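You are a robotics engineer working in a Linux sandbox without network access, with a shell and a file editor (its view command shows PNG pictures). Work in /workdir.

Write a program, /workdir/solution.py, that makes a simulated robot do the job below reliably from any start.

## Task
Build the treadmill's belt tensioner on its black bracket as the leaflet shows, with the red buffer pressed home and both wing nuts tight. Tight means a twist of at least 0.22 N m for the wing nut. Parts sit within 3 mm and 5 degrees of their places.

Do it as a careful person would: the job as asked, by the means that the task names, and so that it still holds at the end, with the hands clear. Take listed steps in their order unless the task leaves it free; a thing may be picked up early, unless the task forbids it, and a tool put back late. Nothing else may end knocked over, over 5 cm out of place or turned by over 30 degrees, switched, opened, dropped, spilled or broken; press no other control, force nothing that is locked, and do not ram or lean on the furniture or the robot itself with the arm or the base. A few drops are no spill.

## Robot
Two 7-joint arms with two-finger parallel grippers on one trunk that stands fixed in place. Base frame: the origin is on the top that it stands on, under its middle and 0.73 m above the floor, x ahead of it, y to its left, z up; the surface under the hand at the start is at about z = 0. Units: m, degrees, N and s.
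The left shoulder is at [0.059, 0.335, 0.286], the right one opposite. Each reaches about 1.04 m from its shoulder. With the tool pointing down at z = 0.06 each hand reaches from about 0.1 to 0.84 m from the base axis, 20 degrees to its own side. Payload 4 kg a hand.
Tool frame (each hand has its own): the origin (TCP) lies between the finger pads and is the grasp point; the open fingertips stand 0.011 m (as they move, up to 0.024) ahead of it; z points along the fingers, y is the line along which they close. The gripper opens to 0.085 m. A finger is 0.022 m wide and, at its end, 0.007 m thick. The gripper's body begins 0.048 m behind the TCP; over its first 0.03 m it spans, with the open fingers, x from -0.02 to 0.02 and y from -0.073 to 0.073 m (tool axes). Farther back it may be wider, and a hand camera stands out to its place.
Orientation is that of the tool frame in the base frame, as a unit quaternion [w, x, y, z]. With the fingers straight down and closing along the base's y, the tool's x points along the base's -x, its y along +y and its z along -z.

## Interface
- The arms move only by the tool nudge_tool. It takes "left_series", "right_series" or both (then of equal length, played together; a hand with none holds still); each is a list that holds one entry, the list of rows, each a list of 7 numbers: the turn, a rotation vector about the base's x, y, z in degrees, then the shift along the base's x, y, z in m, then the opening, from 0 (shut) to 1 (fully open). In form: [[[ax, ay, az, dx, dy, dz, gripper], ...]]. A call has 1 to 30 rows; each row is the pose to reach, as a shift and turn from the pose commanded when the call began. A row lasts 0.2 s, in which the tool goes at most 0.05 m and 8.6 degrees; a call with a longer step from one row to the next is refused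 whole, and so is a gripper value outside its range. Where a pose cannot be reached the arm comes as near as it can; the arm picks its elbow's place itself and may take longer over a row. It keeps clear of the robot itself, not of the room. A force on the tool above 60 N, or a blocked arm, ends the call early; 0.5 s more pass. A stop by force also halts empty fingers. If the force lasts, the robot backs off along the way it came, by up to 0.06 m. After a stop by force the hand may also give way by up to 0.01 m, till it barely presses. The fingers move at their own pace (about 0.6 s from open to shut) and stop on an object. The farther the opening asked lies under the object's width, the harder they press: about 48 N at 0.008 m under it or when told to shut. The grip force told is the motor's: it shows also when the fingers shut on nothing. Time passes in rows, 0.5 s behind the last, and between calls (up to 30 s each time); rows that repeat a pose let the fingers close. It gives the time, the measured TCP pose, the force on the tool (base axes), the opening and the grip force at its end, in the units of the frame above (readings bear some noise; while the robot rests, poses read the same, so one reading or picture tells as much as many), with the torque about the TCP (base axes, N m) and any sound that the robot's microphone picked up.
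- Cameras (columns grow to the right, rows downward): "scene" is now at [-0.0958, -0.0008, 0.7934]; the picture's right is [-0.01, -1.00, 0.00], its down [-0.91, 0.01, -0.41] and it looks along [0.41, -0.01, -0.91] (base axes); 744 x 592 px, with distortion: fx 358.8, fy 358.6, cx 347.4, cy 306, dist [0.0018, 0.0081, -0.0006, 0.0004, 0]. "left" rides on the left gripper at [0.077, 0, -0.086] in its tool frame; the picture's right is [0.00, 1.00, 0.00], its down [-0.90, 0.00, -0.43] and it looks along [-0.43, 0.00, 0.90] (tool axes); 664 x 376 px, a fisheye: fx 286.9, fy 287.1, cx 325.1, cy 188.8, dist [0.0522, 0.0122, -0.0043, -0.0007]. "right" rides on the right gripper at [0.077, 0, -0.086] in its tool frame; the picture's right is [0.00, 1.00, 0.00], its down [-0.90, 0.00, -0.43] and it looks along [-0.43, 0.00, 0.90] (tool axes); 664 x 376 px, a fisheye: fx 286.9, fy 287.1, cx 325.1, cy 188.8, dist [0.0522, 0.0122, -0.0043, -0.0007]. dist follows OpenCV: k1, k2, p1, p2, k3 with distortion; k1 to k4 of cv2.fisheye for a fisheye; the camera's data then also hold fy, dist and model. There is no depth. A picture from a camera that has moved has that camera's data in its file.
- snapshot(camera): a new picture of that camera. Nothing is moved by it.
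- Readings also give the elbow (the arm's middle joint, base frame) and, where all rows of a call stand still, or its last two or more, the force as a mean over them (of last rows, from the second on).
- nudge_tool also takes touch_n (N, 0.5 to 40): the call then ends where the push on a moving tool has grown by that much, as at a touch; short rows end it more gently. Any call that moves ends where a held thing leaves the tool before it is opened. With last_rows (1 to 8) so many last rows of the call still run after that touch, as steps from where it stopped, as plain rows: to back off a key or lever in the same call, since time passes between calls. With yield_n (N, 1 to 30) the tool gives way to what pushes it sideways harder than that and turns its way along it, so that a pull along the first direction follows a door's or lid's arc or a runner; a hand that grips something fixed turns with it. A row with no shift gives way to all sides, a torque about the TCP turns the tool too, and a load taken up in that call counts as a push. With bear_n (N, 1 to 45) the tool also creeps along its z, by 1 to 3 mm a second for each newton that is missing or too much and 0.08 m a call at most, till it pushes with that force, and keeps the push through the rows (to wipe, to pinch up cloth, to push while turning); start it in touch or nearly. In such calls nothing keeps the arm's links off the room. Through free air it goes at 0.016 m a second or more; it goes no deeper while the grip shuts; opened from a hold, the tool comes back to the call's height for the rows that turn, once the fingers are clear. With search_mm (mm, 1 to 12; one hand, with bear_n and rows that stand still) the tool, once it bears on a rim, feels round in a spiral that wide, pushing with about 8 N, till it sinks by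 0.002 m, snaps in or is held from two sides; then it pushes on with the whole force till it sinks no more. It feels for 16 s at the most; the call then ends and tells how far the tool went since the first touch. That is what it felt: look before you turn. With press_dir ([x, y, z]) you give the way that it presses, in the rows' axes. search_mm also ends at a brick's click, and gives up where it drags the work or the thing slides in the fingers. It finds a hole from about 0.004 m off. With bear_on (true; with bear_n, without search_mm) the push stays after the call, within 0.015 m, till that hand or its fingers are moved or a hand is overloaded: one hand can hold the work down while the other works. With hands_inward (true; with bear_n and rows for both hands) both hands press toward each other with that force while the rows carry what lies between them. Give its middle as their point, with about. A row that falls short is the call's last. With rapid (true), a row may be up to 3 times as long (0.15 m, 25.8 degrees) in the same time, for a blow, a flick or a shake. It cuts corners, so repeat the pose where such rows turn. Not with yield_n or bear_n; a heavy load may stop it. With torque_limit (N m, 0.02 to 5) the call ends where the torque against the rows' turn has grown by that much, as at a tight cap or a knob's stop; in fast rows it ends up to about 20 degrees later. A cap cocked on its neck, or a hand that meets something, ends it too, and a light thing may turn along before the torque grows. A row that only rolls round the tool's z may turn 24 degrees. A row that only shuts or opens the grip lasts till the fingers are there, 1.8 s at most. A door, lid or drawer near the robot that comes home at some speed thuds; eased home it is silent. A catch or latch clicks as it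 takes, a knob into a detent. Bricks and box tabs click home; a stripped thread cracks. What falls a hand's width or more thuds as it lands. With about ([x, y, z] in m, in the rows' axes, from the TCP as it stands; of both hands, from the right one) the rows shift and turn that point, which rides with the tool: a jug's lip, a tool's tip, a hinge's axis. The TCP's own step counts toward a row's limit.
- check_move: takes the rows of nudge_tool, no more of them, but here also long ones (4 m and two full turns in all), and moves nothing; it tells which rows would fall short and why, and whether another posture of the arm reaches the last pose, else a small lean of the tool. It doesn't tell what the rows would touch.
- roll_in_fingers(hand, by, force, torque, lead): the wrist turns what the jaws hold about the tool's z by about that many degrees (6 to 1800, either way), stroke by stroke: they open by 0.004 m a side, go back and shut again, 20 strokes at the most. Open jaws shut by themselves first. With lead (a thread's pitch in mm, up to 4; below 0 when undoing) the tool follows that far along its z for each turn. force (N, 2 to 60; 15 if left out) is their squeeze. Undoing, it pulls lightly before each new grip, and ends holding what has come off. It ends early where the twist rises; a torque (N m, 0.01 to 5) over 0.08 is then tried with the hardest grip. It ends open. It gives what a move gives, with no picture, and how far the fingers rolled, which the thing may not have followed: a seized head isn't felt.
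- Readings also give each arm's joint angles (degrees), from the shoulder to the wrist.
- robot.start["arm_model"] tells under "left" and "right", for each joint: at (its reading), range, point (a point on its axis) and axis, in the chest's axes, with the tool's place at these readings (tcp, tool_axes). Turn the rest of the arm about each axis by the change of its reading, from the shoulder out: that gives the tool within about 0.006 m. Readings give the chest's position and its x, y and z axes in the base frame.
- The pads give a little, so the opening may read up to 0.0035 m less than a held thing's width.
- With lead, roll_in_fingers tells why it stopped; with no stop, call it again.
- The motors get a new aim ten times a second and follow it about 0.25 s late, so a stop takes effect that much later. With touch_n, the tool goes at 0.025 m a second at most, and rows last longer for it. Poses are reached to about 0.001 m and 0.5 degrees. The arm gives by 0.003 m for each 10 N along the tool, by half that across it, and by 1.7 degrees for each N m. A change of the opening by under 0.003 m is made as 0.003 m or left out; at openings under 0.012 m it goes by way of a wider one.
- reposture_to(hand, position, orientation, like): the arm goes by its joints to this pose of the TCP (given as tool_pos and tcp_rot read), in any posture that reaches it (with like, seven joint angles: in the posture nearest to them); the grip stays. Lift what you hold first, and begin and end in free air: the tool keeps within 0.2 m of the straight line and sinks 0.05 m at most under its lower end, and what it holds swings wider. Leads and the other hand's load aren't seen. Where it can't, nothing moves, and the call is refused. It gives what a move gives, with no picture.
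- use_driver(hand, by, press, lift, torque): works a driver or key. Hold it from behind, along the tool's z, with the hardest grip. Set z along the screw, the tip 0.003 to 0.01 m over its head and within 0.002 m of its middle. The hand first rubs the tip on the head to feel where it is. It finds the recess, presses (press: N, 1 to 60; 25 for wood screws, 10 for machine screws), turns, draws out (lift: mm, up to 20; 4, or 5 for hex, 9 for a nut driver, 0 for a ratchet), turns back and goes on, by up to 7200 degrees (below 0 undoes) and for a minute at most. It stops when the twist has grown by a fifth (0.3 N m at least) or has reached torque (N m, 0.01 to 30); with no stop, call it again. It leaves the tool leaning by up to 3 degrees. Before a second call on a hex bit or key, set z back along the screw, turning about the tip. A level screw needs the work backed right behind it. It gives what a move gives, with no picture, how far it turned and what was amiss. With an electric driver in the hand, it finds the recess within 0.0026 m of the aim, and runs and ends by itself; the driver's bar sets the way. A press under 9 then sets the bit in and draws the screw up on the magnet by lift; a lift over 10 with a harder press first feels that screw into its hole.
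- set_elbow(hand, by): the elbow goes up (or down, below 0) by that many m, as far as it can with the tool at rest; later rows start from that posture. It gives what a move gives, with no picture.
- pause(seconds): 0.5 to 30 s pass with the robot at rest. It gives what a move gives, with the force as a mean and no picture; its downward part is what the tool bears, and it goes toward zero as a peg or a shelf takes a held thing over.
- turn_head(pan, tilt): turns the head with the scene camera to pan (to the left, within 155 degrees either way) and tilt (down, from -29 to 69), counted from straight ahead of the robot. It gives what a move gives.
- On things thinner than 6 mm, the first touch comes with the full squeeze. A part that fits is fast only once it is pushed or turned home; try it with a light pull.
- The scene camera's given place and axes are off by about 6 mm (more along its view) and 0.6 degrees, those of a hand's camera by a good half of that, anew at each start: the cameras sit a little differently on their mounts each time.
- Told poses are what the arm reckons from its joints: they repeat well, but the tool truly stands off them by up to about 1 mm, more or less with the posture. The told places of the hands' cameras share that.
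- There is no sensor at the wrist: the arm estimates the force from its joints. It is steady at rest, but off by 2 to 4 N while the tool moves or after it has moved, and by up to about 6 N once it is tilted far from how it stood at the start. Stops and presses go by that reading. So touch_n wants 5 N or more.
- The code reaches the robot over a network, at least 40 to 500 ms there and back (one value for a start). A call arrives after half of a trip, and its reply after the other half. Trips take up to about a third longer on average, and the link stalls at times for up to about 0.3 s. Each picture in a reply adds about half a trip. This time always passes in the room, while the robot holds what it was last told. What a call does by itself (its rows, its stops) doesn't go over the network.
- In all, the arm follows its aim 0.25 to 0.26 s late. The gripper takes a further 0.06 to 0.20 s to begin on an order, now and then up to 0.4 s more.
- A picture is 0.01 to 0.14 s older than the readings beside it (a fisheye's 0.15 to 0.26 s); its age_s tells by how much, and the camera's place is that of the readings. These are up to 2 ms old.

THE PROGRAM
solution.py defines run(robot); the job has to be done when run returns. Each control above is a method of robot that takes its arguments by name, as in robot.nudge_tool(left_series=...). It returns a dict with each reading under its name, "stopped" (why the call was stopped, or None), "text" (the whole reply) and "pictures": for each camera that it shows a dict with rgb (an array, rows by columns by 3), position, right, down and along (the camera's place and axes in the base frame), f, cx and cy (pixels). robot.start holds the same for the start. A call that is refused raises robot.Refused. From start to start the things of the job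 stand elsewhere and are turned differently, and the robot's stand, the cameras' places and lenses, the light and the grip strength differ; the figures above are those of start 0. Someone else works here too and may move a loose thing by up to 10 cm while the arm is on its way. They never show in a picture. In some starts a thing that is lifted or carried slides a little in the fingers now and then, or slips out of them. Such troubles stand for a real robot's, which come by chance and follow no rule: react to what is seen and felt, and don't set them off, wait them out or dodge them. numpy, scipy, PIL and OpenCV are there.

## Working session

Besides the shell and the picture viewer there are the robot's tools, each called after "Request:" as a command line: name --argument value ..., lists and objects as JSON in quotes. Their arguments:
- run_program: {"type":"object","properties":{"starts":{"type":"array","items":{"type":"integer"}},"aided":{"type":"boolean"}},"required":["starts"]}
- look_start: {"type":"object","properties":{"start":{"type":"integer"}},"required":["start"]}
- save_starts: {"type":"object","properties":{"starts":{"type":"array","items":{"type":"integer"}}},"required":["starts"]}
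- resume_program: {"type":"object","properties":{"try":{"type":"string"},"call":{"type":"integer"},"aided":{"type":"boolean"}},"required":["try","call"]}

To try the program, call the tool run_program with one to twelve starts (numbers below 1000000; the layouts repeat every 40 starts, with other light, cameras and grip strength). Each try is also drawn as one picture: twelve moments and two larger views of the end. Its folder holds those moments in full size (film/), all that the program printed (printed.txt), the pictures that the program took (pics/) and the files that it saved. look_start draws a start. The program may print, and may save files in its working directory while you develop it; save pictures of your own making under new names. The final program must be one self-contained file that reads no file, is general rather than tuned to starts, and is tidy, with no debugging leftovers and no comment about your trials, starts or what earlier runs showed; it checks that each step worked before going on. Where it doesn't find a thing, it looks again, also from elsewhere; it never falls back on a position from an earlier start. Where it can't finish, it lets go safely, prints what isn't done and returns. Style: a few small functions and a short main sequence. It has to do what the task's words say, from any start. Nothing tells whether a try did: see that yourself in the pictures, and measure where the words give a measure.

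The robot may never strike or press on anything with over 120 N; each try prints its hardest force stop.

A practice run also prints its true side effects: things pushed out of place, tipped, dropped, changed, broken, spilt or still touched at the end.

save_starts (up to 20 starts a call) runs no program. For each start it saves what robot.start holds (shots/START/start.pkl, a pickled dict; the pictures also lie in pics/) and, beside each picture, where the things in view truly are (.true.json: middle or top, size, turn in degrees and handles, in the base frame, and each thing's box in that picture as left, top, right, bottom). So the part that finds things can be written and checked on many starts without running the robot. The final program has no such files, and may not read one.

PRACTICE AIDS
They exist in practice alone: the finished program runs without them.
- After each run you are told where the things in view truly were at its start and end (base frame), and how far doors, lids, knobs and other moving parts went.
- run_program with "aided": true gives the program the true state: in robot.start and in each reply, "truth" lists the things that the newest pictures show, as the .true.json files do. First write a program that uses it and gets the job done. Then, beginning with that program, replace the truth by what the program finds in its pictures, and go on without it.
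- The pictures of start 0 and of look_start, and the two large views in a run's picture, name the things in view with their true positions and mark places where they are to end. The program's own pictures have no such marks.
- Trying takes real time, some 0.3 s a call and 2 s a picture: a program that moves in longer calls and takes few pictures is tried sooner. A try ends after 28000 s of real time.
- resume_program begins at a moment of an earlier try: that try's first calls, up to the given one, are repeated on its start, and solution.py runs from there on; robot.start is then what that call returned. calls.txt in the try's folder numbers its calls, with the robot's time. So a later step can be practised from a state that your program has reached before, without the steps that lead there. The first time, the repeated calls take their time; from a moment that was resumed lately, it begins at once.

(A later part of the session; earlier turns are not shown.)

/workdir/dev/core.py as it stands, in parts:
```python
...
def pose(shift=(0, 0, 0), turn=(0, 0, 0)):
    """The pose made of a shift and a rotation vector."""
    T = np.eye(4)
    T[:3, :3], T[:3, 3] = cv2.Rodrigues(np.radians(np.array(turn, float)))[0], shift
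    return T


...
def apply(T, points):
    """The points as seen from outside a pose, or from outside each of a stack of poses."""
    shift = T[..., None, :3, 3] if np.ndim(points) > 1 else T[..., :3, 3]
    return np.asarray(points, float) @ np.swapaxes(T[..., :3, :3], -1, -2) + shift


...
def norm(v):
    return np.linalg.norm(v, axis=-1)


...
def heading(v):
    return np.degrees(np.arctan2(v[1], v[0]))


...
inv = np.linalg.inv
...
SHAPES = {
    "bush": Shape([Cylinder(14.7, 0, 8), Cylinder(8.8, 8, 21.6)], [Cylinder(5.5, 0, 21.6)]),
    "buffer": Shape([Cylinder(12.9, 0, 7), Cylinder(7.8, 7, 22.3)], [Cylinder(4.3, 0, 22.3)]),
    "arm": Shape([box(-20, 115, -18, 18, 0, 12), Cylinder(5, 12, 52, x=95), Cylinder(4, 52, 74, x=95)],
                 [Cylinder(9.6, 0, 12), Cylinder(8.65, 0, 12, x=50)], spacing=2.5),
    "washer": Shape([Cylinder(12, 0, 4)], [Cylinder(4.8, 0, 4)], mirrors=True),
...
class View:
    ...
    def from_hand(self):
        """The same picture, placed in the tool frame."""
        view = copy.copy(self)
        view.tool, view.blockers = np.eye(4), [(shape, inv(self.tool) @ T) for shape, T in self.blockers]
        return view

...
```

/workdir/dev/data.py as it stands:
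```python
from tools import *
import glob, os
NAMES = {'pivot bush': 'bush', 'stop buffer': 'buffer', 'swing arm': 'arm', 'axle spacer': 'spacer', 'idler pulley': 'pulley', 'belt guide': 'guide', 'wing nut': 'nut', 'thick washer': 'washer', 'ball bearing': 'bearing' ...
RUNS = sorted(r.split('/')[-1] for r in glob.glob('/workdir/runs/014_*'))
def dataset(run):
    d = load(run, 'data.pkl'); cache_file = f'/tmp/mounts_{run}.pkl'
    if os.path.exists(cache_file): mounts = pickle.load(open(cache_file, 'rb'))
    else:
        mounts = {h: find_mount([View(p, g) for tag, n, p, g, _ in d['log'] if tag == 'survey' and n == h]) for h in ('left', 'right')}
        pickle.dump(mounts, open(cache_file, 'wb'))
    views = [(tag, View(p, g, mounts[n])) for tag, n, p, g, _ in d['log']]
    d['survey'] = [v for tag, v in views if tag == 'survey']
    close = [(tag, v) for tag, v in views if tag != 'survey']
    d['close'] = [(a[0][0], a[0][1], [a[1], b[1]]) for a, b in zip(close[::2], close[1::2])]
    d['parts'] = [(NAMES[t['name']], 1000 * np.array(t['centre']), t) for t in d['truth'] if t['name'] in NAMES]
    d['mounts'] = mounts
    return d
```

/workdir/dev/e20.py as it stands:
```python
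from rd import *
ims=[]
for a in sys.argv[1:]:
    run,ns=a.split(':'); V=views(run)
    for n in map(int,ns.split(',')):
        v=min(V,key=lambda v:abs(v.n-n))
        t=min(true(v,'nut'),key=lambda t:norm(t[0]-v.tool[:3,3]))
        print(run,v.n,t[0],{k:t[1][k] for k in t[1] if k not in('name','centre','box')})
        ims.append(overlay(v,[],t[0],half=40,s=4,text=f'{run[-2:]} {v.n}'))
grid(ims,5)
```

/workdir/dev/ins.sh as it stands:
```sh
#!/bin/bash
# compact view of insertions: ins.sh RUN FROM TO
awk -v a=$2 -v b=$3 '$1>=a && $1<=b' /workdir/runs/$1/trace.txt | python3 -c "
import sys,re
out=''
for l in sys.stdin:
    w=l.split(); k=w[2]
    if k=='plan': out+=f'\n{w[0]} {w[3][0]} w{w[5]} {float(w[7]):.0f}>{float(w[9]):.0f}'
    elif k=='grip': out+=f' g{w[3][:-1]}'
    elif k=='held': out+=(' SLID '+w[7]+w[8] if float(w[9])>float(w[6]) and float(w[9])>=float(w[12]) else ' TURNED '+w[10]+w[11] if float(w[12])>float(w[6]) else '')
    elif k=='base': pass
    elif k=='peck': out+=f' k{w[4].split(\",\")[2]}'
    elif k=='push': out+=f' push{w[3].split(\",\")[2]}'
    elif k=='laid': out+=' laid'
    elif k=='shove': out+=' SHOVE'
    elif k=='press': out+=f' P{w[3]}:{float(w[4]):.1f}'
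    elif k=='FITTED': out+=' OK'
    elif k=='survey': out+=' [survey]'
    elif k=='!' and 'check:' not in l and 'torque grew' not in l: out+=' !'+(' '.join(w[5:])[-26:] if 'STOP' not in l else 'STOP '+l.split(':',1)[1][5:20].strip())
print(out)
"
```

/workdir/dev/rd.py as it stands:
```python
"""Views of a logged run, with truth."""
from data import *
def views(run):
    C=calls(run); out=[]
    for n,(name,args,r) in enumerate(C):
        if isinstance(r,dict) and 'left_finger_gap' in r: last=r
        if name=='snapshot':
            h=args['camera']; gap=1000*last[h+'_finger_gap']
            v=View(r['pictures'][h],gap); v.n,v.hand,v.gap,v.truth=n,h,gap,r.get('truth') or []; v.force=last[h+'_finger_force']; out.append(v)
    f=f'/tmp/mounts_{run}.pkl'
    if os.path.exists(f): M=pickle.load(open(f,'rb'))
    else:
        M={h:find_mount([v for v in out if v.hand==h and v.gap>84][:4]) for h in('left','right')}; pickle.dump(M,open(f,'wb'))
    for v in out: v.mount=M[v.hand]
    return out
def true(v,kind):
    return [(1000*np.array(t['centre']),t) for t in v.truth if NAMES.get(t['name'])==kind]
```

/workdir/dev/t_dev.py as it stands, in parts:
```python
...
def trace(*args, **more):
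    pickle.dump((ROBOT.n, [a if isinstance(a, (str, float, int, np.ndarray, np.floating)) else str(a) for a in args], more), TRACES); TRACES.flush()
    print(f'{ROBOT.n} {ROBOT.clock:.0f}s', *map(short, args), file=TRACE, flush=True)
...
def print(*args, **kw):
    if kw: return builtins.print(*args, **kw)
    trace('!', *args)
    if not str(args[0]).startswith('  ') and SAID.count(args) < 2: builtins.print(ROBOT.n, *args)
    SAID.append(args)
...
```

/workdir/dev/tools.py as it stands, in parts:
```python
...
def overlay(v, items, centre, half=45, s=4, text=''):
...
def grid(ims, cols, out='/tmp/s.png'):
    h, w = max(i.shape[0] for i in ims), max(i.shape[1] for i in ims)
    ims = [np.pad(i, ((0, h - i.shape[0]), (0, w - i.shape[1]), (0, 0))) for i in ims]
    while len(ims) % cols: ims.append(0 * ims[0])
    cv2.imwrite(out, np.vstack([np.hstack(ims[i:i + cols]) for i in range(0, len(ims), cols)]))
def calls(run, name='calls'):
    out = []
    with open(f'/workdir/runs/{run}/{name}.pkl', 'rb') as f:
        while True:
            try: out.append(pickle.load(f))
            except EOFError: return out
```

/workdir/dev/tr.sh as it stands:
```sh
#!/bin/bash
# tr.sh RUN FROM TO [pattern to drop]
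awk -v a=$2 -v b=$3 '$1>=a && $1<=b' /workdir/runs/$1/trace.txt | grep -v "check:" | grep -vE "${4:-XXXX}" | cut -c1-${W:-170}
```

```bash
cd /workdir && W=130 dev/tr.sh 021_start132 378 500 "fetch|inspect|before" | awk 'NR<12 || NR>20' | grep -v "peck.* 1[12]\.[0-9] " | head -34; cat > dev/e31.py <<'EOF'
from tools import *
for a in sys.argv[1:]:
    run,lo,hi=a.split(':'); C=calls(run)
    for n in range(int(lo),int(hi)):
        r=C[n][2]
        if isinstance(r,dict) and r.get('truth'):
            o=[f"{t['name'][:5]}{np.round(1000*np.array(t['centre'])).astype(int)}t{t.get('tilt')}" for t in r['truth'] if t['name'] in('idler pulley','ball bearing','swing arm') and t['centre'][2]>.04]
            print(n,C[n][0][:5],*o)
EOF
dev/py e31.py 021_start132:388:400
```

```text
381 760s plan right 21.63 30 lean 0.00 then 0.01 <251.9,-89.6,71.7 0.0,-0.0,-133.6>
384 763s down -0.6,-0.1,-1.2 0.9,-1.3,0.0
385 765s grip 28.70 0.8,-1.2,0.2 True -0.5,0.1,-0.9
392 772s held bearing <-0.4,-0.1,-0.1 0.3,-0.5,0.0> 0.84 <-0.3,-0.5,-1.4 -1.9,5.1,0.2> 0.50 <1.1,-0.0,-1.7 0.6,-2.8,0.0> 0.58
392 772s base <-1.1,0.5,0.0 -0.0,-0.0,-0.2> 0.70
394 780s peck 0.0,0.0 -0.3,0.2,3.9 0.3,-0.7,1.5 28.70 3.30
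396 782s peck 0.9,0.0 0.8,0.1,3.9 1.3,-0.8,0.6 28.70 3.30
398 785s peck 0.5,0.8 0.1,1.0,3.8 0.5,-0.3,0.9 28.70 3.30
400 788s peck -0.4,0.8 -0.6,0.6,3.6 0.6,-0.2,0.1 28.70 3.30
402 791s peck -0.9,0.0 -0.8,0.3,3.9 1.6,-0.7,0.1 28.70 3.30
404 794s peck -0.5,-0.8 -0.5,-0.6,4.0 0.4,1.5,0.3 28.70 3.30
424 821s peck -0.9,-1.6 -0.8,-0.9,4.0 0.2,1.0,-0.2 28.70 3.30
426 824s peck -0.0,-1.8 -0.8,-0.9,4.0 0.4,1.3,0.5 28.70 3.30
428 826s peck 0.9,-1.6 0.0,-0.8,3.8 -0.2,1.5,0.7 28.70 3.30
430 829s peck 1.6,-0.9 0.8,-0.6,3.9 -0.6,0.4,-0.3 28.70 3.30
437 836s held bearing <0.2,-0.0,-0.5 -0.2,2.9,-0.0> 0.67 <-0.0,-0.1,-1.3 -0.8,6.8,0.1> 0.69 <-0.3,-0.1,-1.0 -0.8,7.1,-0.1> 0.62
437 836s base <0.3,-0.0,-0.1 0.0,-0.0,-0.7> 0.47
439 842s peck 0.0,0.0 0.4,0.0,12.0 0.5,-0.3,0.8 28.70 3.30
441 844s peck 0.9,0.0 0.8,0.0,12.0 -0.3,0.3,1.2 28.70 3.30
443 847s peck 0.5,0.8 0.1,0.6,11.8 0.0,-0.2,0.8 28.70 3.30
445 850s peck -0.4,0.8 -0.4,0.7,11.6 -0.6,0.5,-0.5 28.70 3.30
447 853s peck -0.9,0.0 -1.3,-0.5,11.5 0.7,0.1,0.5 28.70 3.30
449 856s peck -0.5,-0.8 -1.2,-1.3,11.4 0.0,-1.0,0.1 28.70 3.30
451 860s peck 0.5,-0.8 -0.1,-1.5,2.9 0.0,0.5,0.4 28.70 3.30
452 862s push 0.6,-0.4,1.1 0.2,0.5,1.4 28.70
457 870s press 0 7.72 -1.3,-0.6,1.3 13.90 
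458 872s press 25 7.22 -2.9,-3.3,19.6 13.90 
461 876s press 38 3.92 -2.7,-4.6,27.5 14.50 
463 879s press 50 0.72 -3.9,-6.6,39.5 14.80 
466 884s FITTED bearing
473 894s plan right 15.33 25 lean 0.00 then 0.01 <250.8,-88.8,76.1 -0.0,-0.0,0.5>
476 897s down -0.2,0.3,-0.3 -0.7,0.3,0.8
477 899s grip 23.20 -0.4,0.4,0.9 True -0.3,0.2,-0.4
484 906s held washer <-0.1,-0.0,-0.1 0.3,-0.2,0.0> 0.86 <-1.4,-1.4,-2.5 -0.8,1.4,-0.0> 0.66 <-1.1,-1.1,-2.0 -0.3,0.9,-0.0> 0.60
388 nudge swing[251 -41  62]t0 ball [252 -89  54]t0 idler[252 -89  63]t0 ball [ 217 -126  153]t0
389 snaps swing[251 -41  62]t0 ball [252 -89  54]t0 idler[252 -89  63]t0 ball [ 217 -126  153]t0
390 check swing[251 -41  62]t0 ball [252 -89  54]t0 idler[252 -89  63]t0 ball [ 217 -126  153]t0
391 nudge swing[251 -41  62]t0 ball [252 -89  54]t0 idler[252 -89  63]t0 ball [252 -90 128]t0
392 snaps swing[251 -41  62]t0 ball [252 -89  54]t0 idler[252 -89  63]t0 ball [252 -90 128]t0
393 nudge swing[251 -41  62]t0 ball [252 -89  54]t0 idler[252 -89  63]t0 ball [251 -90 107]t0
394 nudge swing[251 -41  62]t0 ball [252 -89  54]t0 idler[251 -89  63]t0 ball [251 -89  80]t0
395 nudge swing[251 -41  62]t0 ball [252 -89  54]t0 idler[252 -89  65]t0 ball [252 -89  82]t0
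396 nudge swing[251 -41  62]t0 ball [252 -89  54]t0 idler[253 -89  63]t0 ball [253 -89  80]t0
397 nudge swing[251 -41  62]t0 ball [252 -89  54]t0 idler[252 -89  66]t0 ball [252 -88  83]t0
398 nudge swing[251 -41  62]t0 ball [252 -89  54]t0 idler[252 -89  63]t0 ball [252 -88  80]t0
399 nudge swing[251 -41  62]t0 ball [252 -89  54]t0 idler[251 -89  65]t0 ball [251 -89  82]t0
```

```bash
cd /workdir && export W=210; dev/tr.sh 021_start135 36 47 ; dev/tr.sh 021_start135 100 116 "held|base|press"; dev/tr.sh 021_start135 145 157; dev/tr.sh 021_start136 350 359; echo; dev/tr.sh 021_start132 495 593 "fetch" | cut -c1-170 | head -24; for s in 125:378 127:524 136:696; do echo; dev/tr.sh 021_start${s%:*} $((${s#*:}-22)) ${s#*:} "fetch|press|FITT"| cut -c1-170; done
```

```text
38 98s plan left 12.47 30 lean 0.00 then 0.01 <249.6,5.3,17.0 -0.0,-0.0,120.0>
39 98s before grip 0.5,-0.1,-0.0 0.65
41 102s down 0.3,0.2,-1.2 2.1,0.7,0.5
42 103s grip 30.00 2.7,1.2,0.6 True 0.2,-0.5,0.0
45 106s !    STOP 45 nudge_tool stopped in row 1 (left hand): the held thing left the tool; the commanded pose is now the measured one
45 106s ! bush: the left hand was stopped on its way
104 222s FITTED bush
104 222s fetch buffer
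111 237s inspect right buffer <209.7,149.0,9.0 0.0,-0.0,64.6> <209.6,148.7,9.0 0.0,-0.0,49.7> 0.84
113 241s plan right 5.43 16 lean 0.00 then 0.01 <249.5,-45.2,16.7 -0.0,-0.0,29.9>
114 241s before grip -0.3,0.5,-0.0 0.05
114 241s ! buffer: the buffer is no longer where it was
147 305s inspect right buffer <237.0,242.1,9.0 0.0,-0.0,64.3> <236.6,241.3,9.0 0.0,-0.0,42.8> 0.85
149 309s plan right 5.44 16 lean 0.00 then 0.01 <249.5,-45.2,16.7 -0.0,-0.0,29.9>
150 309s before grip 0.2,0.2,0.0 0.81
152 312s down 0.3,0.4,-1.5 -0.5,-0.4,1.2
153 314s grip 12.50 -0.2,-0.5,1.9 True 0.5,0.3,-1.0
156 316s !    STOP 156 nudge_tool stopped in row 3 (right hand): the held thing left the tool; the commanded pose is now the measured one
156 316s ! buffer: the right hand was stopped on its way
351 638s plan left 14.88 30 lean 0.00 then 0.01 <250.8,-88.7,48.7 -0.0,0.0,105.1>
352 638s before grip 0.3,-0.8,-0.0 0.70
354 641s down 0.1,-0.1,-0.8 1.0,-0.2,-0.5
355 643s grip 29.20 1.2,-0.1,-0.3 True -0.0,0.0,-0.9
358 646s !    STOP 358 nudge_tool stopped in row 6 (left hand): the held thing left the tool; the commanded pose is now the measured one
358 646s ! bearing: the left hand was stopped on its way

495 927s FITTED washer
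500 935s inspect right nut <475.4,-256.2,17.0 31.7,108.9,108.9> <478.4,-257.4,17.2 52.8,109.1,120.5> 0.73
502 942s plan right 129.55 39 lean 0.00 then 63.00 <380.0,-49.7,12.6 -7.2,-37.9,-158.8>
503 942s before grip 0.6,0.5,-0.0 0.66
505 946s down -0.2,0.1,-2.0 0.5,0.1,-0.2
506 948s grip 30.40 -1.1,1.5,5.8 False -0.3,1.0,0.8
508 951s ! nut: the fingers did not get hold of the nut
513 959s inspect right nut <478.9,-256.9,17.2 52.3,109.7,120.8> <484.3,-248.9,24.0 -89.6,-156.1,-0.0> 0.45
513 959s ! nut: the nut is no longer where it was
539 997s survey <250.2,4.7,17.0 0.0,-0.0,-89.9> guide [ 300. -348.   40.] nut [ 481. -242.   13.]
546 1018s inspect right nut <470.6,-242.8,12.8 65.9,74.4,74.4> <484.2,-249.0,24.3 -90.9,-155.4,-0.0> 0.46
546 1018s ! nut: the nut could not be taken as it lay
551 1025s inspect right nut <484.2,-249.0,24.3 -90.9,-155.4,-0.0> <484.5,-248.9,24.3 -156.8,88.4,0.0> 0.46
551 1025s ! nut: the nut could not be taken as it lay
556 1034s inspect right nut <484.5,-248.9,24.3 -156.8,88.4,0.0> <484.4,-248.9,24.1 -156.4,89.1,0.0> 0.46
556 1034s ! nut: the nut could not be taken as it lay
561 1042s inspect right nut <484.4,-248.9,24.1 -156.4,89.1,0.0> <484.6,-248.9,24.1 -156.7,88.5,0.0> 0.47
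561 1042s ! nut: the nut could not be taken as it lay
566 1050s inspect right nut <484.6,-248.9,24.1 -156.7,88.5,0.0> <484.3,-248.9,24.1 -89.8,-156.0,-0.0> 0.46
566 1050s ! nut: the nut could not be taken as it lay
571 1059s inspect right nut <484.3,-248.9,24.1 -89.8,-156.0,-0.0> <484.3,-248.8,24.9 -88.7,-156.6,-0.0> 0.45
571 1059s ! nut: the nut could not be taken as it lay
576 1067s inspect right nut <484.3,-248.8,24.9 -88.7,-156.6,-0.0> <484.4,-248.9,24.2 -156.5,88.9,0.0> 0.46
576 1067s ! nut: the nut could not be taken as it lay

356 593s plan left 125.48 39 lean 0.00 then 63.00 <381.6,-91.1,12.6 26.9,-3.3,12.4>
357 593s before grip -0.9,-0.7,-0.0 0.67
359 596s down -0.6,0.1,-2.3 1.7,-0.2,2.4
360 598s grip 38.90 0.4,0.1,3.7 True 0.1,-0.3,-0.2
364 604s held nut <0.2,-0.1,-0.9 -0.1,0.5,0.4> 0.68 <-0.8,-2.7,-3.1 -0.3,1.0,0.7> 0.51 <-0.8,-2.7,-3.1 -0.3,1.0,0.7> 0.44
366 608s laid 0.7,0.6,1.5 2.2,1.0,0.7
375 625s inspect right nut <382.1,-90.6,14.1 26.7,-2.8,14.1> <382.5,-88.9,9.0 -0.0,0.0,19.3> 0.75
377 630s plan right 21.54 16 lean 0.00 then 0.01 <250.8,-47.3,49.6 -0.0,-0.0,59.7>
378 630s before grip -0.3,0.2,0.0 0.01
378 630s ! nut: the nut is no longer where it was

502 839s plan left 126.82 39 lean 0.00 then 63.00 <400.4,-61.1,12.6 27.2,-1.2,24.2>
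503 839s before grip -0.3,-0.0,-0.0 0.64
505 842s down -0.7,0.0,-2.4 1.6,0.9,0.4
506 844s grip 38.90 1.2,-0.2,1.8 True -0.7,-1.1,-0.0
510 850s held nut <0.0,-0.0,-1.0 -0.0,-0.1,0.3> 0.68 <-0.6,-2.8,-3.3 -0.6,-0.2,-0.9> 0.47 <-0.6,-2.8,-3.3 -0.6,-0.2,-0.9> 0.40
512 853s laid -0.6,-0.1,1.2 0.5,-1.2,1.2
521 868s inspect right nut <399.8,-61.2,13.8 27.2,-1.3,24.7> <399.9,-59.5,9.0 -0.0,-0.0,26.8> 0.75
523 872s plan right 23.44 16 lean 0.00 then 0.01 <251.7,-87.5,88.8 -0.0,-0.0,45.3>
524 872s before grip 0.0,0.1,-0.0 0.00
524 872s ! nut: the nut is no longer where it was

677 1112s inspect left nut <376.4,-37.2,17.7 91.6,9.8,37.5> <377.2,-42.7,17.0 90.4,25.1,49.1> 0.75
679 1118s plan left 124.10 39 lean 0.00 then 63.00 <419.8,-61.0,12.6 27.4,0.2,32.5>
680 1118s before grip 1.1,-0.2,-0.0 0.60
682 1121s down -0.6,0.6,-2.7 1.6,-0.7,1.1
683 1123s grip 38.80 -0.7,-0.1,2.7 True -0.5,-0.8,-0.6
687 1129s held nut <0.0,-0.2,0.3 -0.8,0.2,0.2> 0.54 <-1.0,-4.8,-3.0 -4.7,0.2,-0.1> 0.47 <-1.0,-4.8,-3.0 -4.7,0.2,-0.1> 0.40
689 1132s !    STOP 689 nudge_tool stopped in row 4 (left hand): the held thing left the tool; the commanded pose is now the measured one
689 1132s laid -1.0,0.2,-0.3 0.9,-1.6,0.6
696 1141s inspect left nut <418.8,-60.7,12.3 27.5,0.5,32.4> <412.3,-53.6,37.0 -141.8,110.9,0.0> 0.26
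696 1141s ! nut: the nut is no longer where it was
```

```bash
cd /workdir && export OMP_NUM_THREADS=1 && dev/py e20.py 021_start132:498,500,503,511,513 021_start136:694,696 | cut -c1-140; grep -E "plan .* 39 lean" runs/021*/trace.txt | wc -l; for s in 121 123 124 125 126 127 128 129 132 133 135 136; do echo -n "$s: "; dev/ins.sh 021_start$s 0 2000 | grep -E " w(39|19) " | cut -c1-60 | tr '\n' '|'; echo; done
```

```text
021_start132 498 [ 483. -249.   16.] {'size': [0.04, 0.016, 0.02], 'yaw': 148.0, 'tilt': 90, 'foot_top_z': [0.001, 0.031]}
021_start132 500 [ 483. -249.   16.] {'size': [0.04, 0.016, 0.02], 'yaw': 148.0, 'tilt': 90, 'foot_top_z': [0.001, 0.031]}
021_start132 503 [ 483. -249.   16.] {'size': [0.04, 0.016, 0.02], 'yaw': 148.0, 'tilt': 90, 'foot_top_z': [0.001, 0.031]}
021_start132 511 [ 487. -243.   14.] {'size': [0.04, 0.016, 0.02], 'yaw': 131.0, 'tilt': 146, 'foot_top_z': [-0.004, 0.032]}
021_start132 513 [ 487. -243.   14.] {'size': [0.04, 0.016, 0.02], 'yaw': 131.0, 'tilt': 146, 'foot_top_z': [-0.004, 0.032]}
021_start136 694 [409. -36.  19.] {'size': [0.04, 0.016, 0.02], 'yaw': 134.0, 'tilt': 0, 'foot_top_z': [0.009, 0.029]}
021_start136 696 [409. -36.  19.] {'size': [0.04, 0.016, 0.02], 'yaw': 134.0, 'tilt': 0, 'foot_top_z': [0.009, 0.029]}
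23
121: 157 r w39 0>63 g38.9 laid|
123: 160 l w39 0>63 g38.8 laid|
124: 171 l w39 0>63 g38.8 laid|
125: 335 r w39 0>0 g38.9 laid|356 l w39 0>63 g38.9 laid|778 r w39 0>63 g38.9 laid|
126: 222 l w39 0>63 g38.8 laid|512 r w39 0>63 g38.4 laid|
127: 201 l w39 0>63 g38.9 laid|502 l w39 0>63 g38.9 laid|
128: 327 l w39 0>63 g38.8 laid|600 r w39 0>63 g38.8 laid|
129: 166 r w39 0>63 g38.8 laid|441 r w39 0>63 g38.8 laid|
132: 161 r w39 0>63 g38.9 laid|502 r w39 0>63 g30.4 !id not get hold of the nut ! is no lon|
133: 162 r w39 0>0 g38.7 laid|183 l w39 0>63 g38.7 laid|467 r w39 0>63 g38.0 laid|
135: 294 r w39 0>63 g38.9 laid|734 r w39 0>63 g38.9 laid|
136: 216 r w39 0>63 g38.8 laid|658 r w19 12>12 g17.2 laid|679 l w39 0>63 g38.8 !STOP held thing left laid ! is no long|
```

View /tmp/s.png

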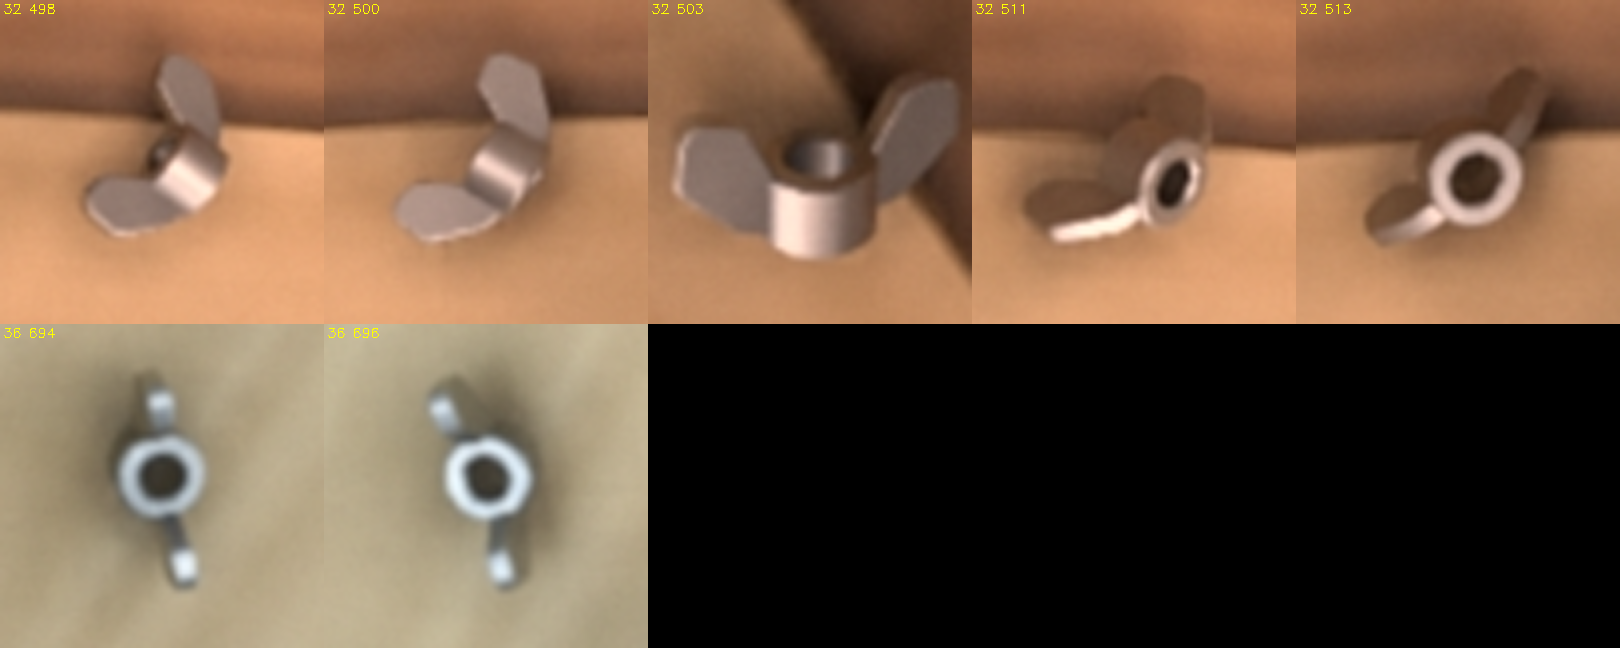

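```bash
cd /workdir && cat > dev/e32.py <<'EOF'
from tools import *
import glob
from collections import defaultdict
D=defaultdict(list)
for f in sorted(glob.glob(f'/workdir/runs/{sys.argv[1]}*/trace.pkl')):
    run=f.split('/')[-2]; k=0; cur=[]; pecks=0
    for n,a,m in calls(run,'trace'):
        if a[0]=='peck': pecks+=1
        if a[0]=='press': cur.append(f'{a[-4]:.1f}/{a[-3][2]:.0f}'+('s' if 'snap' in a[-1] else ''))
        if a[0]=='stroke': cur.append((a[2],a[5][2],a[7],a[9]))
        if a[0]=='FITTED':
            if a[1]=='nut': cur=[f'n{len(cur)} h{cur[-1][2]:.1f} '+','.join(f'{c[0]:.0f}/{abs(c[1]):.1f}' for c in cur[-2:])+cur[-1][3]]
            D[k,a[1]].append((f'[{pecks}]' if pecks>1 else '')+' '.join(cur[-2:])); k+=1; cur=[]; pecks=0
for k in D: print(k[1],' | '.join(D[k]))
EOF
dev/py e32.py 021
```

```text
bush 0.5/1 | 0.5/2 | -0.0/2 | 0.3/1 | 0.3/2 | 0.4/0 | 0.7/2 | 0.3/1 | 0.3/2 | 0.2/1 | 0.3/2 | 0.2/1
buffer 1.8/28 0.6/39s | 2.1/25 1.1/31s | 1.7/23 0.8/29s | [5]1.8/29 0.7/39s | [5]1.4/28 0.1/38s | [5]1.7/26 0.7/34s | 2.1/26 1.2/34s | [3]1.8/25 1.6/34 | 1.9/18 1.1/26s | 1.6/17 0.5/30s | 1.1/2s | 1.3/2s
arm 0.5/17 0.3/26 | 0.3/19 0.2/29 | [6]0.5/19 0.3/31 | [61]3.0/26 0.2/36 | [15]3.9/30 0.1/42 | [16]6.0/19 0.3/26 | [64]4.6/14 -0.0/25 | 0.1/22 -0.0/33 | 6.3/25 0.2/34 | [4]0.1/16 0.0/24 | [6]6.5/17 0.2/27 | [25]7.3/26 -0.2/37
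washer 0.0/-0 | 0.1/0 | 0.2/0 | -0.0/1 | 0.3/1 | 0.3/-0 | -0.1/1 | 0.0/1 | -0.1/1 | -0.3/1 | 0.2/0 | -0.3/3
nut [5]n14 h-0.7 133/0.0,4/0.4 | [5]n14 h-0.6 125/0.1,2/0.1 | [5]n14 h-0.6 138/0.2,4/0.2 | [4]n14 h-0.6 121/0.4,7/0.4 | n14 h-0.6 125/0.1,9/0.2 | [16]n14 h-0.6 133/0.1,2/0.1 | [4]n14 h-0.6 131/0.1,3/0.4 | n14 h-0.6 131/0.0,14/0.1 | [5]n14 h-0.7 137/0.1,3/0.3 | n14 h-0.6 134/0.2,5/0.1 | [6]n14 h-0.6 128/0.2,6/0.2 | n14 h-0.6 124/0.1,7/0.1
spacer 0.8/1 | 0.8/1 | 1.0/3 0.6/14 | 0.8/3 0.5/16 | 0.7/0 | 0.7/-1 | 0.5/8 | 0.6/2 | 0.8/0 | 0.2/1 | [2]0.9/2 0.4/16 | 0.3/1
bearing 21.4/13 0.6/21 | 15.7/15 0.9/25 | 17.4/15 0.4/23 | 20.2/16 0.8/24 | 23.2/22 0.7/31 | [2]5.8/21 0.5/32 | 17.2/17 -0.0/25 | [2]15.1/19 0.5/31 | 20.5/14 -0.2/22
pulley 0.8/0 0.7/13 | [16]0.8/0 | 0.6/1 | 0.9/16 0.8/23 | [2]0.7/3 | [2]0.7/3 | [7]0.3/0 | [2]0.8/4 0.7/17 | [2]0.2/-0
bearing [44]6.3/21 0.6/32 | [2]5.1/15 0.4/25 | [2]5.2/18 0.4/25 | 4.5/20 0.3/30 | 4.6/2 0.3/19 | [26]3.9/28 0.7/40 | [6]3.4/25 -0.4/34 | [59]6.2/17 0.6/29 | [53]3.3/18 1.3/28
washer 0.6/2 | 0.4/0 | 0.5/1 | -0.1/1 | 0.3/-0 | 0.8/0 0.7/18 | -0.6/5 | [2]0.3/-0 | 1.0/20 0.3/29
nut n14 h0.4 116/0.1,2/0.3 | n14 h0.4 120/0.0,2/0.3 | [4]n15 h0.3 111/0.3,1/0.3 | [6]n14 h0.4 122/0.3,2/0.4 | n14 h0.4 110/0.1,1/0.1 | n14 h0.4 113/0.1,2/0.2 | [2]n14 h0.4 109/0.2,1/0.2 | [10]n14 h0.4 112/0.3,1/0.6
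guide [4]0.3/6 | 0.3/1 | -0.1/-0 | 0.0/9 | 0.9/3 0.6/15 | -0.5/0 | [2]0.4/2 | [12]-0.6/7
```

```bash
cd /workdir && for s in 121 123 124 125 126 127 128 129 132 133 135 136; do echo -n "$s: "; dev/ins.sh 021_start$s 0 2000 | grep -E " w36 " | sed 's/ k/ /g' | cut -c1-330 | tr '\n' '|'; echo; done; grep -c snap runs/021_start129/trace.txt; cat > dev/e33.py <<'EOF'
from tools import *
import glob
for f in sorted(glob.glob(f'/workdir/runs/{sys.argv[1]}*/calls.pkl')):
    run=f.split('/')[-2]; print(run[9:],[(n,r['heard']) for n,(a,b,r) in enumerate(calls(run)) if isinstance(r,dict) and r.get('heard')])
EOF
dev/py e33.py 021 | cut -c1-250
```

```text
121: 99 r w36 6>10 g35.9 -0.4 P0:0.6 P25:0.5 P38:0.3 OK|
123: 100 r w36 8>0 g36.0 0.1 P0:0.5 P25:0.3 P38:0.2 OK|
124: 98 r w36 14>0 g36.0 14.7 14.3 14.1 13.8 14.0 10.0 push3.0 P0:4.7 P25:0.5 P38:0.3 OK|
125: 109 l w36 0>0 g35.9 14.5 14.6 14.5 14.4 14.1 14.3 14.6 14.0 14.1 14.5 14.2 13.9 13.8 14.0 13.8 12.1 13.8 13.6 13.5 13.9 14.0 13.9 13.7 13.8 13.6 13.8 13.9 13.7 13.7 13.8 13.7 13.6 13.4 13.5 13.5 13.5 13.4 13.8 13.6 13.6 13.8 13.5 13.4 13.7 13.4 13.4 13.6 13.4 13.1 13.3 13.6 13.6 13.4 13.4 13.7 13.8 13.7 laid|263 l w36 0>0 g35.9 14.5 14.2 14.2 10.2 push5.9 P0:8.9 P25:8.3 P38:3.0 P50:0.2 OK|
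126: 109 r w36 0>0 g36.0 laid|130 l w36 0>0 g36.0 14.6 14.6 14.7 14.4 14.8 11.8 13.9 13.6 13.4 13.6 12.8 12.7 12.8 11.8 11.5 push6.5 P0:9.0 P25:7.6 P38:3.9 P50:0.1 OK|
127: 107 r w36 0>0 g35.9 14.2 13.9 14.0 13.8 13.4 13.3 13.0 13.0 13.0 12.9 13.0 12.8 13.1 12.8 13.3 9.3 push4.2 P0:7.3 P25:6.0 P38:0.3 OK|
128: 99 r w36 5>0 g36.0 13.8 13.9 13.5 13.7 13.9 13.6 13.5 13.9 14.1 13.7 13.7 13.5 13.7 13.5 13.9 13.7 13.9 13.8 13.8 12.8 12.9 13.0 13.0 12.8 12.6 12.6 12.9 12.9 12.9 12.8 12.6 12.7 13.1 12.7 13.0 12.8 12.8 13.0 13.5 13.3 12.8 12.6 12.8 12.4 12.7 12.2 12.6 12.6 12.6 12.2 12.9 12.2 12.7 12.6 12.9 12.5 12.6 laid|253 r w36 0>0 g36.0 13.3 14.5 13.9 13.6 13.3 13.7 8.5 push3.1 P0:5.6 P25:4.6 P38:-0.0 OK|
129: 107 r w36 15>0 g36.1 1.8 P0:2.3 P25:0.1 P38:-0.0 OK|
132: 97 r w36 5>0 g36.0 7.9 push6.2 P0:8.4 P25:7.7 P38:6.3 P50:0.2 OK|
133: 98 r w36 0>0 g36.0 13.0 14.5 14.1 -0.3 P0:0.2 P25:0.1 P38:0.0 OK|
135: 220 r w36 0>0 g36.0 11.6 11.8 11.9 11.7 11.6 11.4 push7.2 P0:8.6 P25:6.5 P38:0.2 OK|
136: 96 r w36 5>0 g36.0 14.9 13.7 15.1 14.9 14.7 14.7 14.8 14.5 14.5 14.4 14.1 14.3 14.0 14.2 14.4 14.3 14.1 14.0 14.3 12.7 13.8 13.6 12.5 12.7 10.1 push5.3 P0:9.3 P25:8.0 P38:7.3 P50:-0.2 OK|
0
121 [(88, 'snap')]
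123 [(88, 'snap')]
124 [(86, 'snap')]
125 [(96, 'snap')]
126 [(98, 'snap')]
127 [(96, 'snap')]
128 [(86, 'snap')]
129 [(96, 'snap')]
132 [(87, 'snap')]
133 [(87, 'snap')]
135 [(205, 'snap')]
136 [(82, 'snap')]
```

```bash
cd /workdir && cat > dev/e31.py <<'EOF'
from tools import *
names=sys.argv[1].split(',')
for a in sys.argv[2:]:
    run,lo,hi=a.split(':'); C=calls(run); Tr={n:a for n,a,m in calls(run,'trace')}; print(run)
    for n in range(int(lo),int(hi)):
        r=C[n][2]; t=Tr.get(n)
        if isinstance(r,dict) and r.get('truth') and t and t[0] in('peck','push','press','base'):
            o=[f"{t['name'].split()[1][:4]}{np.round(1000*np.array(t['centre'])).astype(int)}y{t['yaw']:.0f}t{t.get('tilt')}" for t in r['truth'] if t['name'].split()[-1] in names]
            h=next(k[:-7] for k in C[n][1] if k.endswith('series')) if t[0]!='base' else None
            print(n,t[0],t[2].round(1) if t[0]=='peck' else '',*o, np.round(r[h+'_wrist_torque'],1) if h else '')
EOF
dev/py e31.py arm,bush,buffer,bracket 021_start125:118:140 021_start128:108:128 021_start136:104:118 021_start121:108:114; W=200 dev/tr.sh 021_start125 109 121 ; W=200 dev/tr.sh 021_start128 99 111
```

```text
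021_start125
120 base  bush[250 -45  28]y137t0 arm[251 -90 122]y-90t0 buff[250 -95  29]y-38t0 brac[ 250 -100   35]y-90t0 
122 peck [-0.2  0.2 14.5] bush[250 -45  28]y137t0 arm[251 -90  77]y-90t0 buff[250 -95  29]y-38t0 brac[ 250 -100   35]y-90t0 [-0.1  0.  -0.1]
124 peck [ 0.9  0.3 14.6] bush[250 -45  28]y137t0 arm[252 -90  77]y-90t0 buff[250 -95  29]y-38t0 brac[ 250 -100   35]y-90t0 [-0.1 -0.  -0.2]
126 peck [ 0.3  1.2 14.5] bush[250 -45  28]y137t0 arm[251 -89  77]y-90t0 buff[250 -95  29]y-38t0 brac[ 250 -100   35]y-90t0 [ 0.1 -0.1 -0.2]
128 peck [-0.8  1.6 14.4] bush[250 -45  28]y137t0 arm[250 -88  77]y-90t1 buff[250 -95  29]y-38t0 brac[ 250 -100   35]y-90t0 [ 0.3 -0.2 -0.2]
130 peck [-0.9  0.8 14.1] bush[250 -45  28]y137t0 arm[250 -89  77]y-90t1 buff[250 -95  29]y-38t0 brac[ 250 -100   35]y-90t0 [-0.  -0.2 -0.2]
132 peck [-0.3 -0.3 14.3] bush[250 -45  28]y137t0 arm[251 -90  77]y-90t1 buff[250 -95  29]y-38t0 brac[ 250 -100   35]y-90t0 [ 0.1 -0.1 -0.1]
134 peck [ 0.8 -0.4 14.6] bush[250 -45  28]y137t0 arm[252 -91  77]y-90t1 buff[250 -95  29]y-38t0 brac[ 250 -100   35]y-90t0 [-0.1 -0.   0. ]
136 peck [ 2.  0. 14.] bush[250 -45  28]y137t0 arm[253 -90  77]y-90t1 buff[250 -95  29]y-38t0 brac[ 250 -100   35]y-90t0 [-0. -0. -0.]
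138 peck [ 1.5  1.1 14.1] bush[250 -45  28]y137t0 arm[253 -89  77]y-90t1 buff[250 -95  29]y-38t0 brac[ 250 -100   35]y-90t0 [ 0.  -0.  -0.1]
021_start128
110 base  bush[251   5  28]y9t0 arm[251 -43 122]y-90t0 buff[250 -45  29]y-82t0 brac[250 -50  35]y-90t0 
112 peck [ 0.   0.3 13.8] bush[251   5  28]y9t0 arm[250 -41  77]y-90t1 buff[250 -45  29]y-82t0 brac[250 -50  35]y-90t0 [-0.1  0.   0.2]
114 peck [ 0.9  0.5 13.9] bush[251   5  28]y9t0 arm[251 -41  77]y-90t1 buff[250 -45  29]y-82t0 brac[250 -50  35]y-90t0 [-0.1  0.   0.1]
116 peck [ 0.1  1.3 13.5] bush[251   5  28]y9t0 arm[250 -40  77]y-90t2 buff[250 -45  29]y-82t0 brac[250 -50  35]y-90t0 [-0.2  0.   0.2]
118 peck [-0.9  1.7 13.7] bush[251   5  28]y9t0 arm[249 -40  77]y-90t1 buff[250 -45  29]y-82t0 brac[250 -50  35]y-90t0 [-0.2 -0.1  0.1]
120 peck [-1.2  0.1 13.9] bush[251   5  28]y9t0 arm[249 -41  77]y-90t1 buff[250 -45  29]y-82t0 brac[250 -50  35]y-90t0 [-0.4  0.1  0.1]
122 peck [-0.9 -0.4 13.6] bush[250   4  28]y9t0 arm[249 -42  76]y-90t1 buff[250 -45  29]y-82t0 brac[250 -50  35]y-90t0 [-0.2  0.1  0. ]
124 peck [ 0.1 -0.3 13.5] bush[250   4  28]y9t0 arm[250 -42  77]y-90t1 buff[250 -45  29]y-82t0 brac[250 -50  35]y-90t0 [-0.2  0.1  0.1]
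126 peck [ 1.5  0.4 13.9] bush[250   4  28]y9t0 arm[252 -41  77]y-90t1 buff[250 -45  29]y-82t0 brac[250 -50  35]y-90t0 [-0.1  0.2  0.1]
021_start136
107 base  bush[250   5  28]y134t0 arm[250 -43 122]y-90t1 buff[250 -45  29]y1t0 brac[250 -50  35]y-90t0 
109 peck [-0.6 -0.4 14.9] bush[250   5  28]y134t0 arm[250 -43  77]y-90t1 buff[250 -45  29]y1t0 brac[250 -50  35]y-90t0 [-0.2  0.2  0.3]
111 peck [ 0.6  0.  13.7] bush[250   5  28]y134t0 arm[251 -43  76]y-90t1 buff[250 -45  29]y1t0 brac[250 -50  35]y-90t0 [0.2 0.6 0.3]
113 peck [ 0.9  1.1 15.1] bush[250   5  28]y134t0 arm[251 -42  77]y-90t0 buff[250 -45  29]y1t0 brac[250 -50  35]y-90t0 [0.  0.3 0.3]
115 peck [-0.8  0.6 14.9] bush[250   5  28]y134t0 arm[249 -42  77]y-90t1 buff[250 -45  29]y1t0 brac[250 -50  35]y-90t0 [-0.1 -0.2  0.3]
117 peck [-0.8 -0.1 14.7] bush[250   5  28]y134t0 arm[249 -43  77]y-90t1 buff[250 -45  29]y1t0 brac[250 -50  35]y-90t0 [ 0.1 -0.   0.1]
021_start121
110 base  bush[250   5  28]y-76t0 arm[250 -42 122]y-90t0 buff[250 -45  29]y-76t0 brac[250 -50  35]y-90t0 
112 peck [ 0.1 -0.1 -0.4] bush[250   5  28]y-76t0 arm[250 -42  62]y-90t0 buff[250 -45  29]y-76t0 brac[250 -50  35]y-90t0 [-0.1  0.3 -0. ]
109 215s plan left 22.75 36 lean 0.00 then 0.01 <250.9,-44.4,24.4 0.0,-0.0,-90.2>
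110 215s before grip -0.9,0.9,-0.0 0.75
112 222s down -0.1,0.6,-0.4 2.2,-2.4,1.1
113 223s grip 35.90 1.8,-1.3,3.1 True -0.2,0.8,-0.2
120 233s held arm <-0.6,-0.0,-1.2 -0.5,0.0,-0.2> 0.77 <-1.6,-0.1,-2.2 -0.7,0.1,-0.2> 0.57 <-1.6,-0.1,-2.2 -0.7,0.1,-0.2> 0.50
120 233s base <-0.7,0.0,0.0 0.0,-0.0,0.2> 0.72
99 186s plan right 19.10 36 lean 4.58 then 0.01 <251.4,4.8,24.4 -0.0,-0.0,-89.9>
100 186s before grip 0.5,-0.5,0.0 0.85
102 192s down -0.1,-0.0,-1.5 -0.5,3.0,0.7
103 193s grip 36.00 -0.7,3.7,0.7 True -0.4,0.2,-1.1
110 202s held arm <0.3,-0.0,-0.6 -0.3,0.1,-0.3> 0.87 <5.4,-0.0,-0.7 -0.0,1.9,-0.1> 0.36 <0.7,0.0,-1.4 -0.4,-0.2,-0.3> 0.63
110 202s base <-0.4,-1.1,0.0 0.0,-0.0,-0.2> 0.72
```

```bash
cd /workdir && cat > dev/e34.py <<'EOF'
"""Aiming error at the first peck, against truth."""
from rd import *
import glob
from collections import defaultdict
D=defaultdict(list)
def tr(r,kind,near):
    ts=[1000*np.array(t['centre']) for t in r.get('truth') or [] if NAMES.get(t['name'])==kind]
    ts=[t for t in ts if norm(t-near)<12]
    return min(ts,key=lambda t:norm(t-near)) if ts else None
for f in sorted(glob.glob(f'/workdir/runs/{sys.argv[1]}*/trace.pkl')):
    run=f.split('/')[-2]; C=calls(run); Tr=calls(run,'trace'); k=0; first=None
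    for i,(n,a,m) in enumerate(Tr):
        if a[0]=='plan': hand=a[1]
        if a[0]=='held': held=(n,a,m)
        if a[0]=='peck' and first is None: first=(n,hand,held)
        if a[0]=='FITTED':
            kind=a[1]; pn,h,(hn,ha,hm)=first; first=None; k+=1
            def tool(r): return pose(np.multiply(r[h+'_tool_pos'],1000),Rotation.from_quat(np.roll(r[h+'_tcp_rot'],-1)).as_rotvec(degrees=True))
            r=C[pn-1][2]; T=tool(r); G=hm['grip']@ha[2]; est=apply(T@G,SHAPES[kind].middle); p=tr(r,kind,est)
            nx=next((m for _,b,m in Tr[i:] if b[0]=='fetch'),None)
            if p is None or nx is None: continue
            seat=apply(nx['fitted'][-1][1],SHAPES[kind].middle)
            q=next((x for x in (tr(C[j][2],kind,seat) for j in range(n-8,n+1)[::-1] if isinstance(C[j][2],dict)) if x is not None),None)
            if q is None: continue
            R=T[:3,:3]; D[k,kind].append(np.r_[((p-q)*(1,1,0))@R,(est-p)@R,(seat-q)@R,heading(R[:,0]),h=='left'])
for k in D:
    A=np.array(D[k]); print(k,len(A),'aim',A[:,:2].mean(0),A[:,:2].std(0),'held',A[:,3:6].mean(0),A[:,3:6].std(0),'seat',A[:,6:9].mean(0),A[:,6:8].std(0))
print(np.array(D[3,'arm'])[:,[0,1,3,4,5,6,7,9,10]].round(1))
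EOF
dev/py e34.py 021
```

```text
(1, 'bush') 12 aim [-0.12  0.24] [0.65 0.42] held [ 0.41 -0.1   0.45] [0.54 0.49 0.33] seat [0.56 0.14 0.47] [0.36 0.49]
(2, 'buffer') 12 aim [-0.07  0.26] [0.53 0.63] held [ 0.33 -0.3   0.41] [0.54 0.47 0.26] seat [ 0.43 -0.07  1.4 ] [0.49 0.53]
(3, 'arm') 12 aim [-1.16 -0.5 ] [1.07 0.65] held [ 0.41 -0.05  0.32] [0.46 0.46 0.58] seat [-0.31 -0.62  0.36] [0.78 0.46]
(4, 'washer') 12 aim [-0.74 -0.26] [0.53 0.43] held [ 0.59 -0.01  0.15] [0.52 0.32 0.24] seat [ 0.23 -0.13  0.41] [0.58 0.53]
(5, 'nut') 12 aim [-0.11  0.11] [0.57 0.39] held [-0.04 -0.04  0.09] [0.48 0.61 0.34] seat [ 0.16 -0.05  0.44] [0.69 0.56]
(6, 'spacer') 12 aim [-0.38  0.02] [0.46 0.56] held [0.56 0.16 0.21] [0.5  0.49 0.38] seat [0.39 0.14 0.58] [0.54 0.59]
(7, 'bearing') 9 aim [-2.19 -0.11] [0.85 0.67] held [1.24 0.04 0.18] [0.66 0.58 0.12] seat [-0.65 -0.06  0.92] [0.62 0.42]
(8, 'pulley') 9 aim [-0.88  0.42] [0.56 0.85] held [ 1.49  0.02 -0.46] [0.3  0.56 0.3 ] seat [0.78 0.25 0.78] [0.44 0.72]
(9, 'bearing') 9 aim [-1.58  0.02] [0.44 0.8 ] held [0.81 0.04 0.22] [0.4  0.31 0.26] seat [-0.58 -0.02  0.71] [0.72 0.54]
(10, 'washer') 9 aim [-0.44 -0.14] [0.56 0.37] held [ 0.43 -0.12 -0.16] [0.4  0.33 0.32] seat [ 0.41 -0.01  0.55] [0.41 0.51]
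(11, 'nut') 8 aim [1.22 0.8 ] [1.02 2.25] held [-0.02 -0.12 -0.13] [0.53 0.44 0.19] seat [1.42 0.88 1.02] [1.21 2.34]
[[ -1.    0.    0.7   0.    0.8  -0.   -0.   89.7   0. ]
 [ -1.   -0.    0.4   0.2   0.1  -0.5  -0.1  90.5   0. ]
 [  0.    0.    0.1   0.5   1.1   0.2   0.   90.3   0. ]
 [ -3.   -1.    0.6   0.6   0.8   1.3  -0.4 -90.    1. ]
 [ -3.    0.    1.3   0.2   0.5  -1.   -1.  -90.3   1. ]
 [  0.   -1.   -0.1  -0.1   0.5   0.3  -0.8  90.2   0. ]
 [  0.   -1.   -0.6  -0.1   0.8  -0.6  -1.1  90.2   0. ]
 [  0.    0.    0.6  -0.5   0.3   0.2  -0.3  89.2   0. ]
 [ -2.   -2.    0.8   0.5  -0.6  -1.   -1.2  90.9   0. ]
 [ -2.    0.    0.3  -0.7  -0.1  -1.9  -0.3  89.5   0. ]
 [ -1.   -0.    0.2  -0.5  -1.   -0.4  -1.   90.2   0. ]
 [ -1.   -1.    0.6  -0.8   0.5  -0.3  -1.2  90.6   0. ]]
```

```bash
cd /workdir && cat > dev/e35.py <<'EOF'
from rd import *
ims=[]
for a in sys.argv[1:]:
    run,kind,k=a.split(':'); V=views(run); Tr=calls(run,'trace')
    n,a,m=[t for t in Tr if t[1][0]=='held' and t[1][1]==kind][int(k)]
    v=next(v for v in V if v.n==n); shape=SHAPES[kind]; g=m['grip']; h=v.from_hand()
    print(run,n,kind,'firm',(g@a[2])[:3,3]-g[:3,3],a[3],'true',[apply(inv(v.tool),t[0])-apply(g,shape.middle) for t in true(v,kind) if norm(t[0]-v.tool[:3,3])<80])
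    big=kind in('arm','pulley')
    ims.append(overlay(h,[(shape,g@a[2])],apply(g,shape.middle) if kind!='arm' else (10,0,20),half=(112 if kind=='arm' else 75) if big else 45,s=(2 if kind=='arm' else 3) if big else 5,text=run[-3:]))
grid(ims,3)
EOF
export OMP_NUM_THREADS=1; dev/py e35.py 021_start126:bearing:0 021_start128:bearing:0 021_start126:pulley:0 021_start125:arm:0 021_start128:arm:0 021_start126:washer:0
```

```text
021_start126 366 bearing firm [-0.21  0.16  0.01] 0.7544210946707544 true [array([-1.17,  0.09, -0.31])]
021_start128 479 bearing firm [0.24 0.36 0.06] 0.6698330897980564 true [array([-1.78,  1.43, -0.04])]
021_start126 400 pulley firm [ 1.13  0.06 -0.42] 0.6672233670316499 true [array([0.23, 0.14, 0.11])]
021_start125 120 arm firm [-0.57  0.02  1.16] 0.7673284001281023 true [array([-1.92, -0.11,  0.49])]
021_start128 110 arm firm [-0.28 -0.05  0.65] 0.8740697112228287 true [array([-0.18, -0.12,  0.24])]
021_start126 205 washer firm [ 0.02 -0.09  0.11] 0.8356113780851241 true [array([-0.18, -0.15, -0.31])]
```

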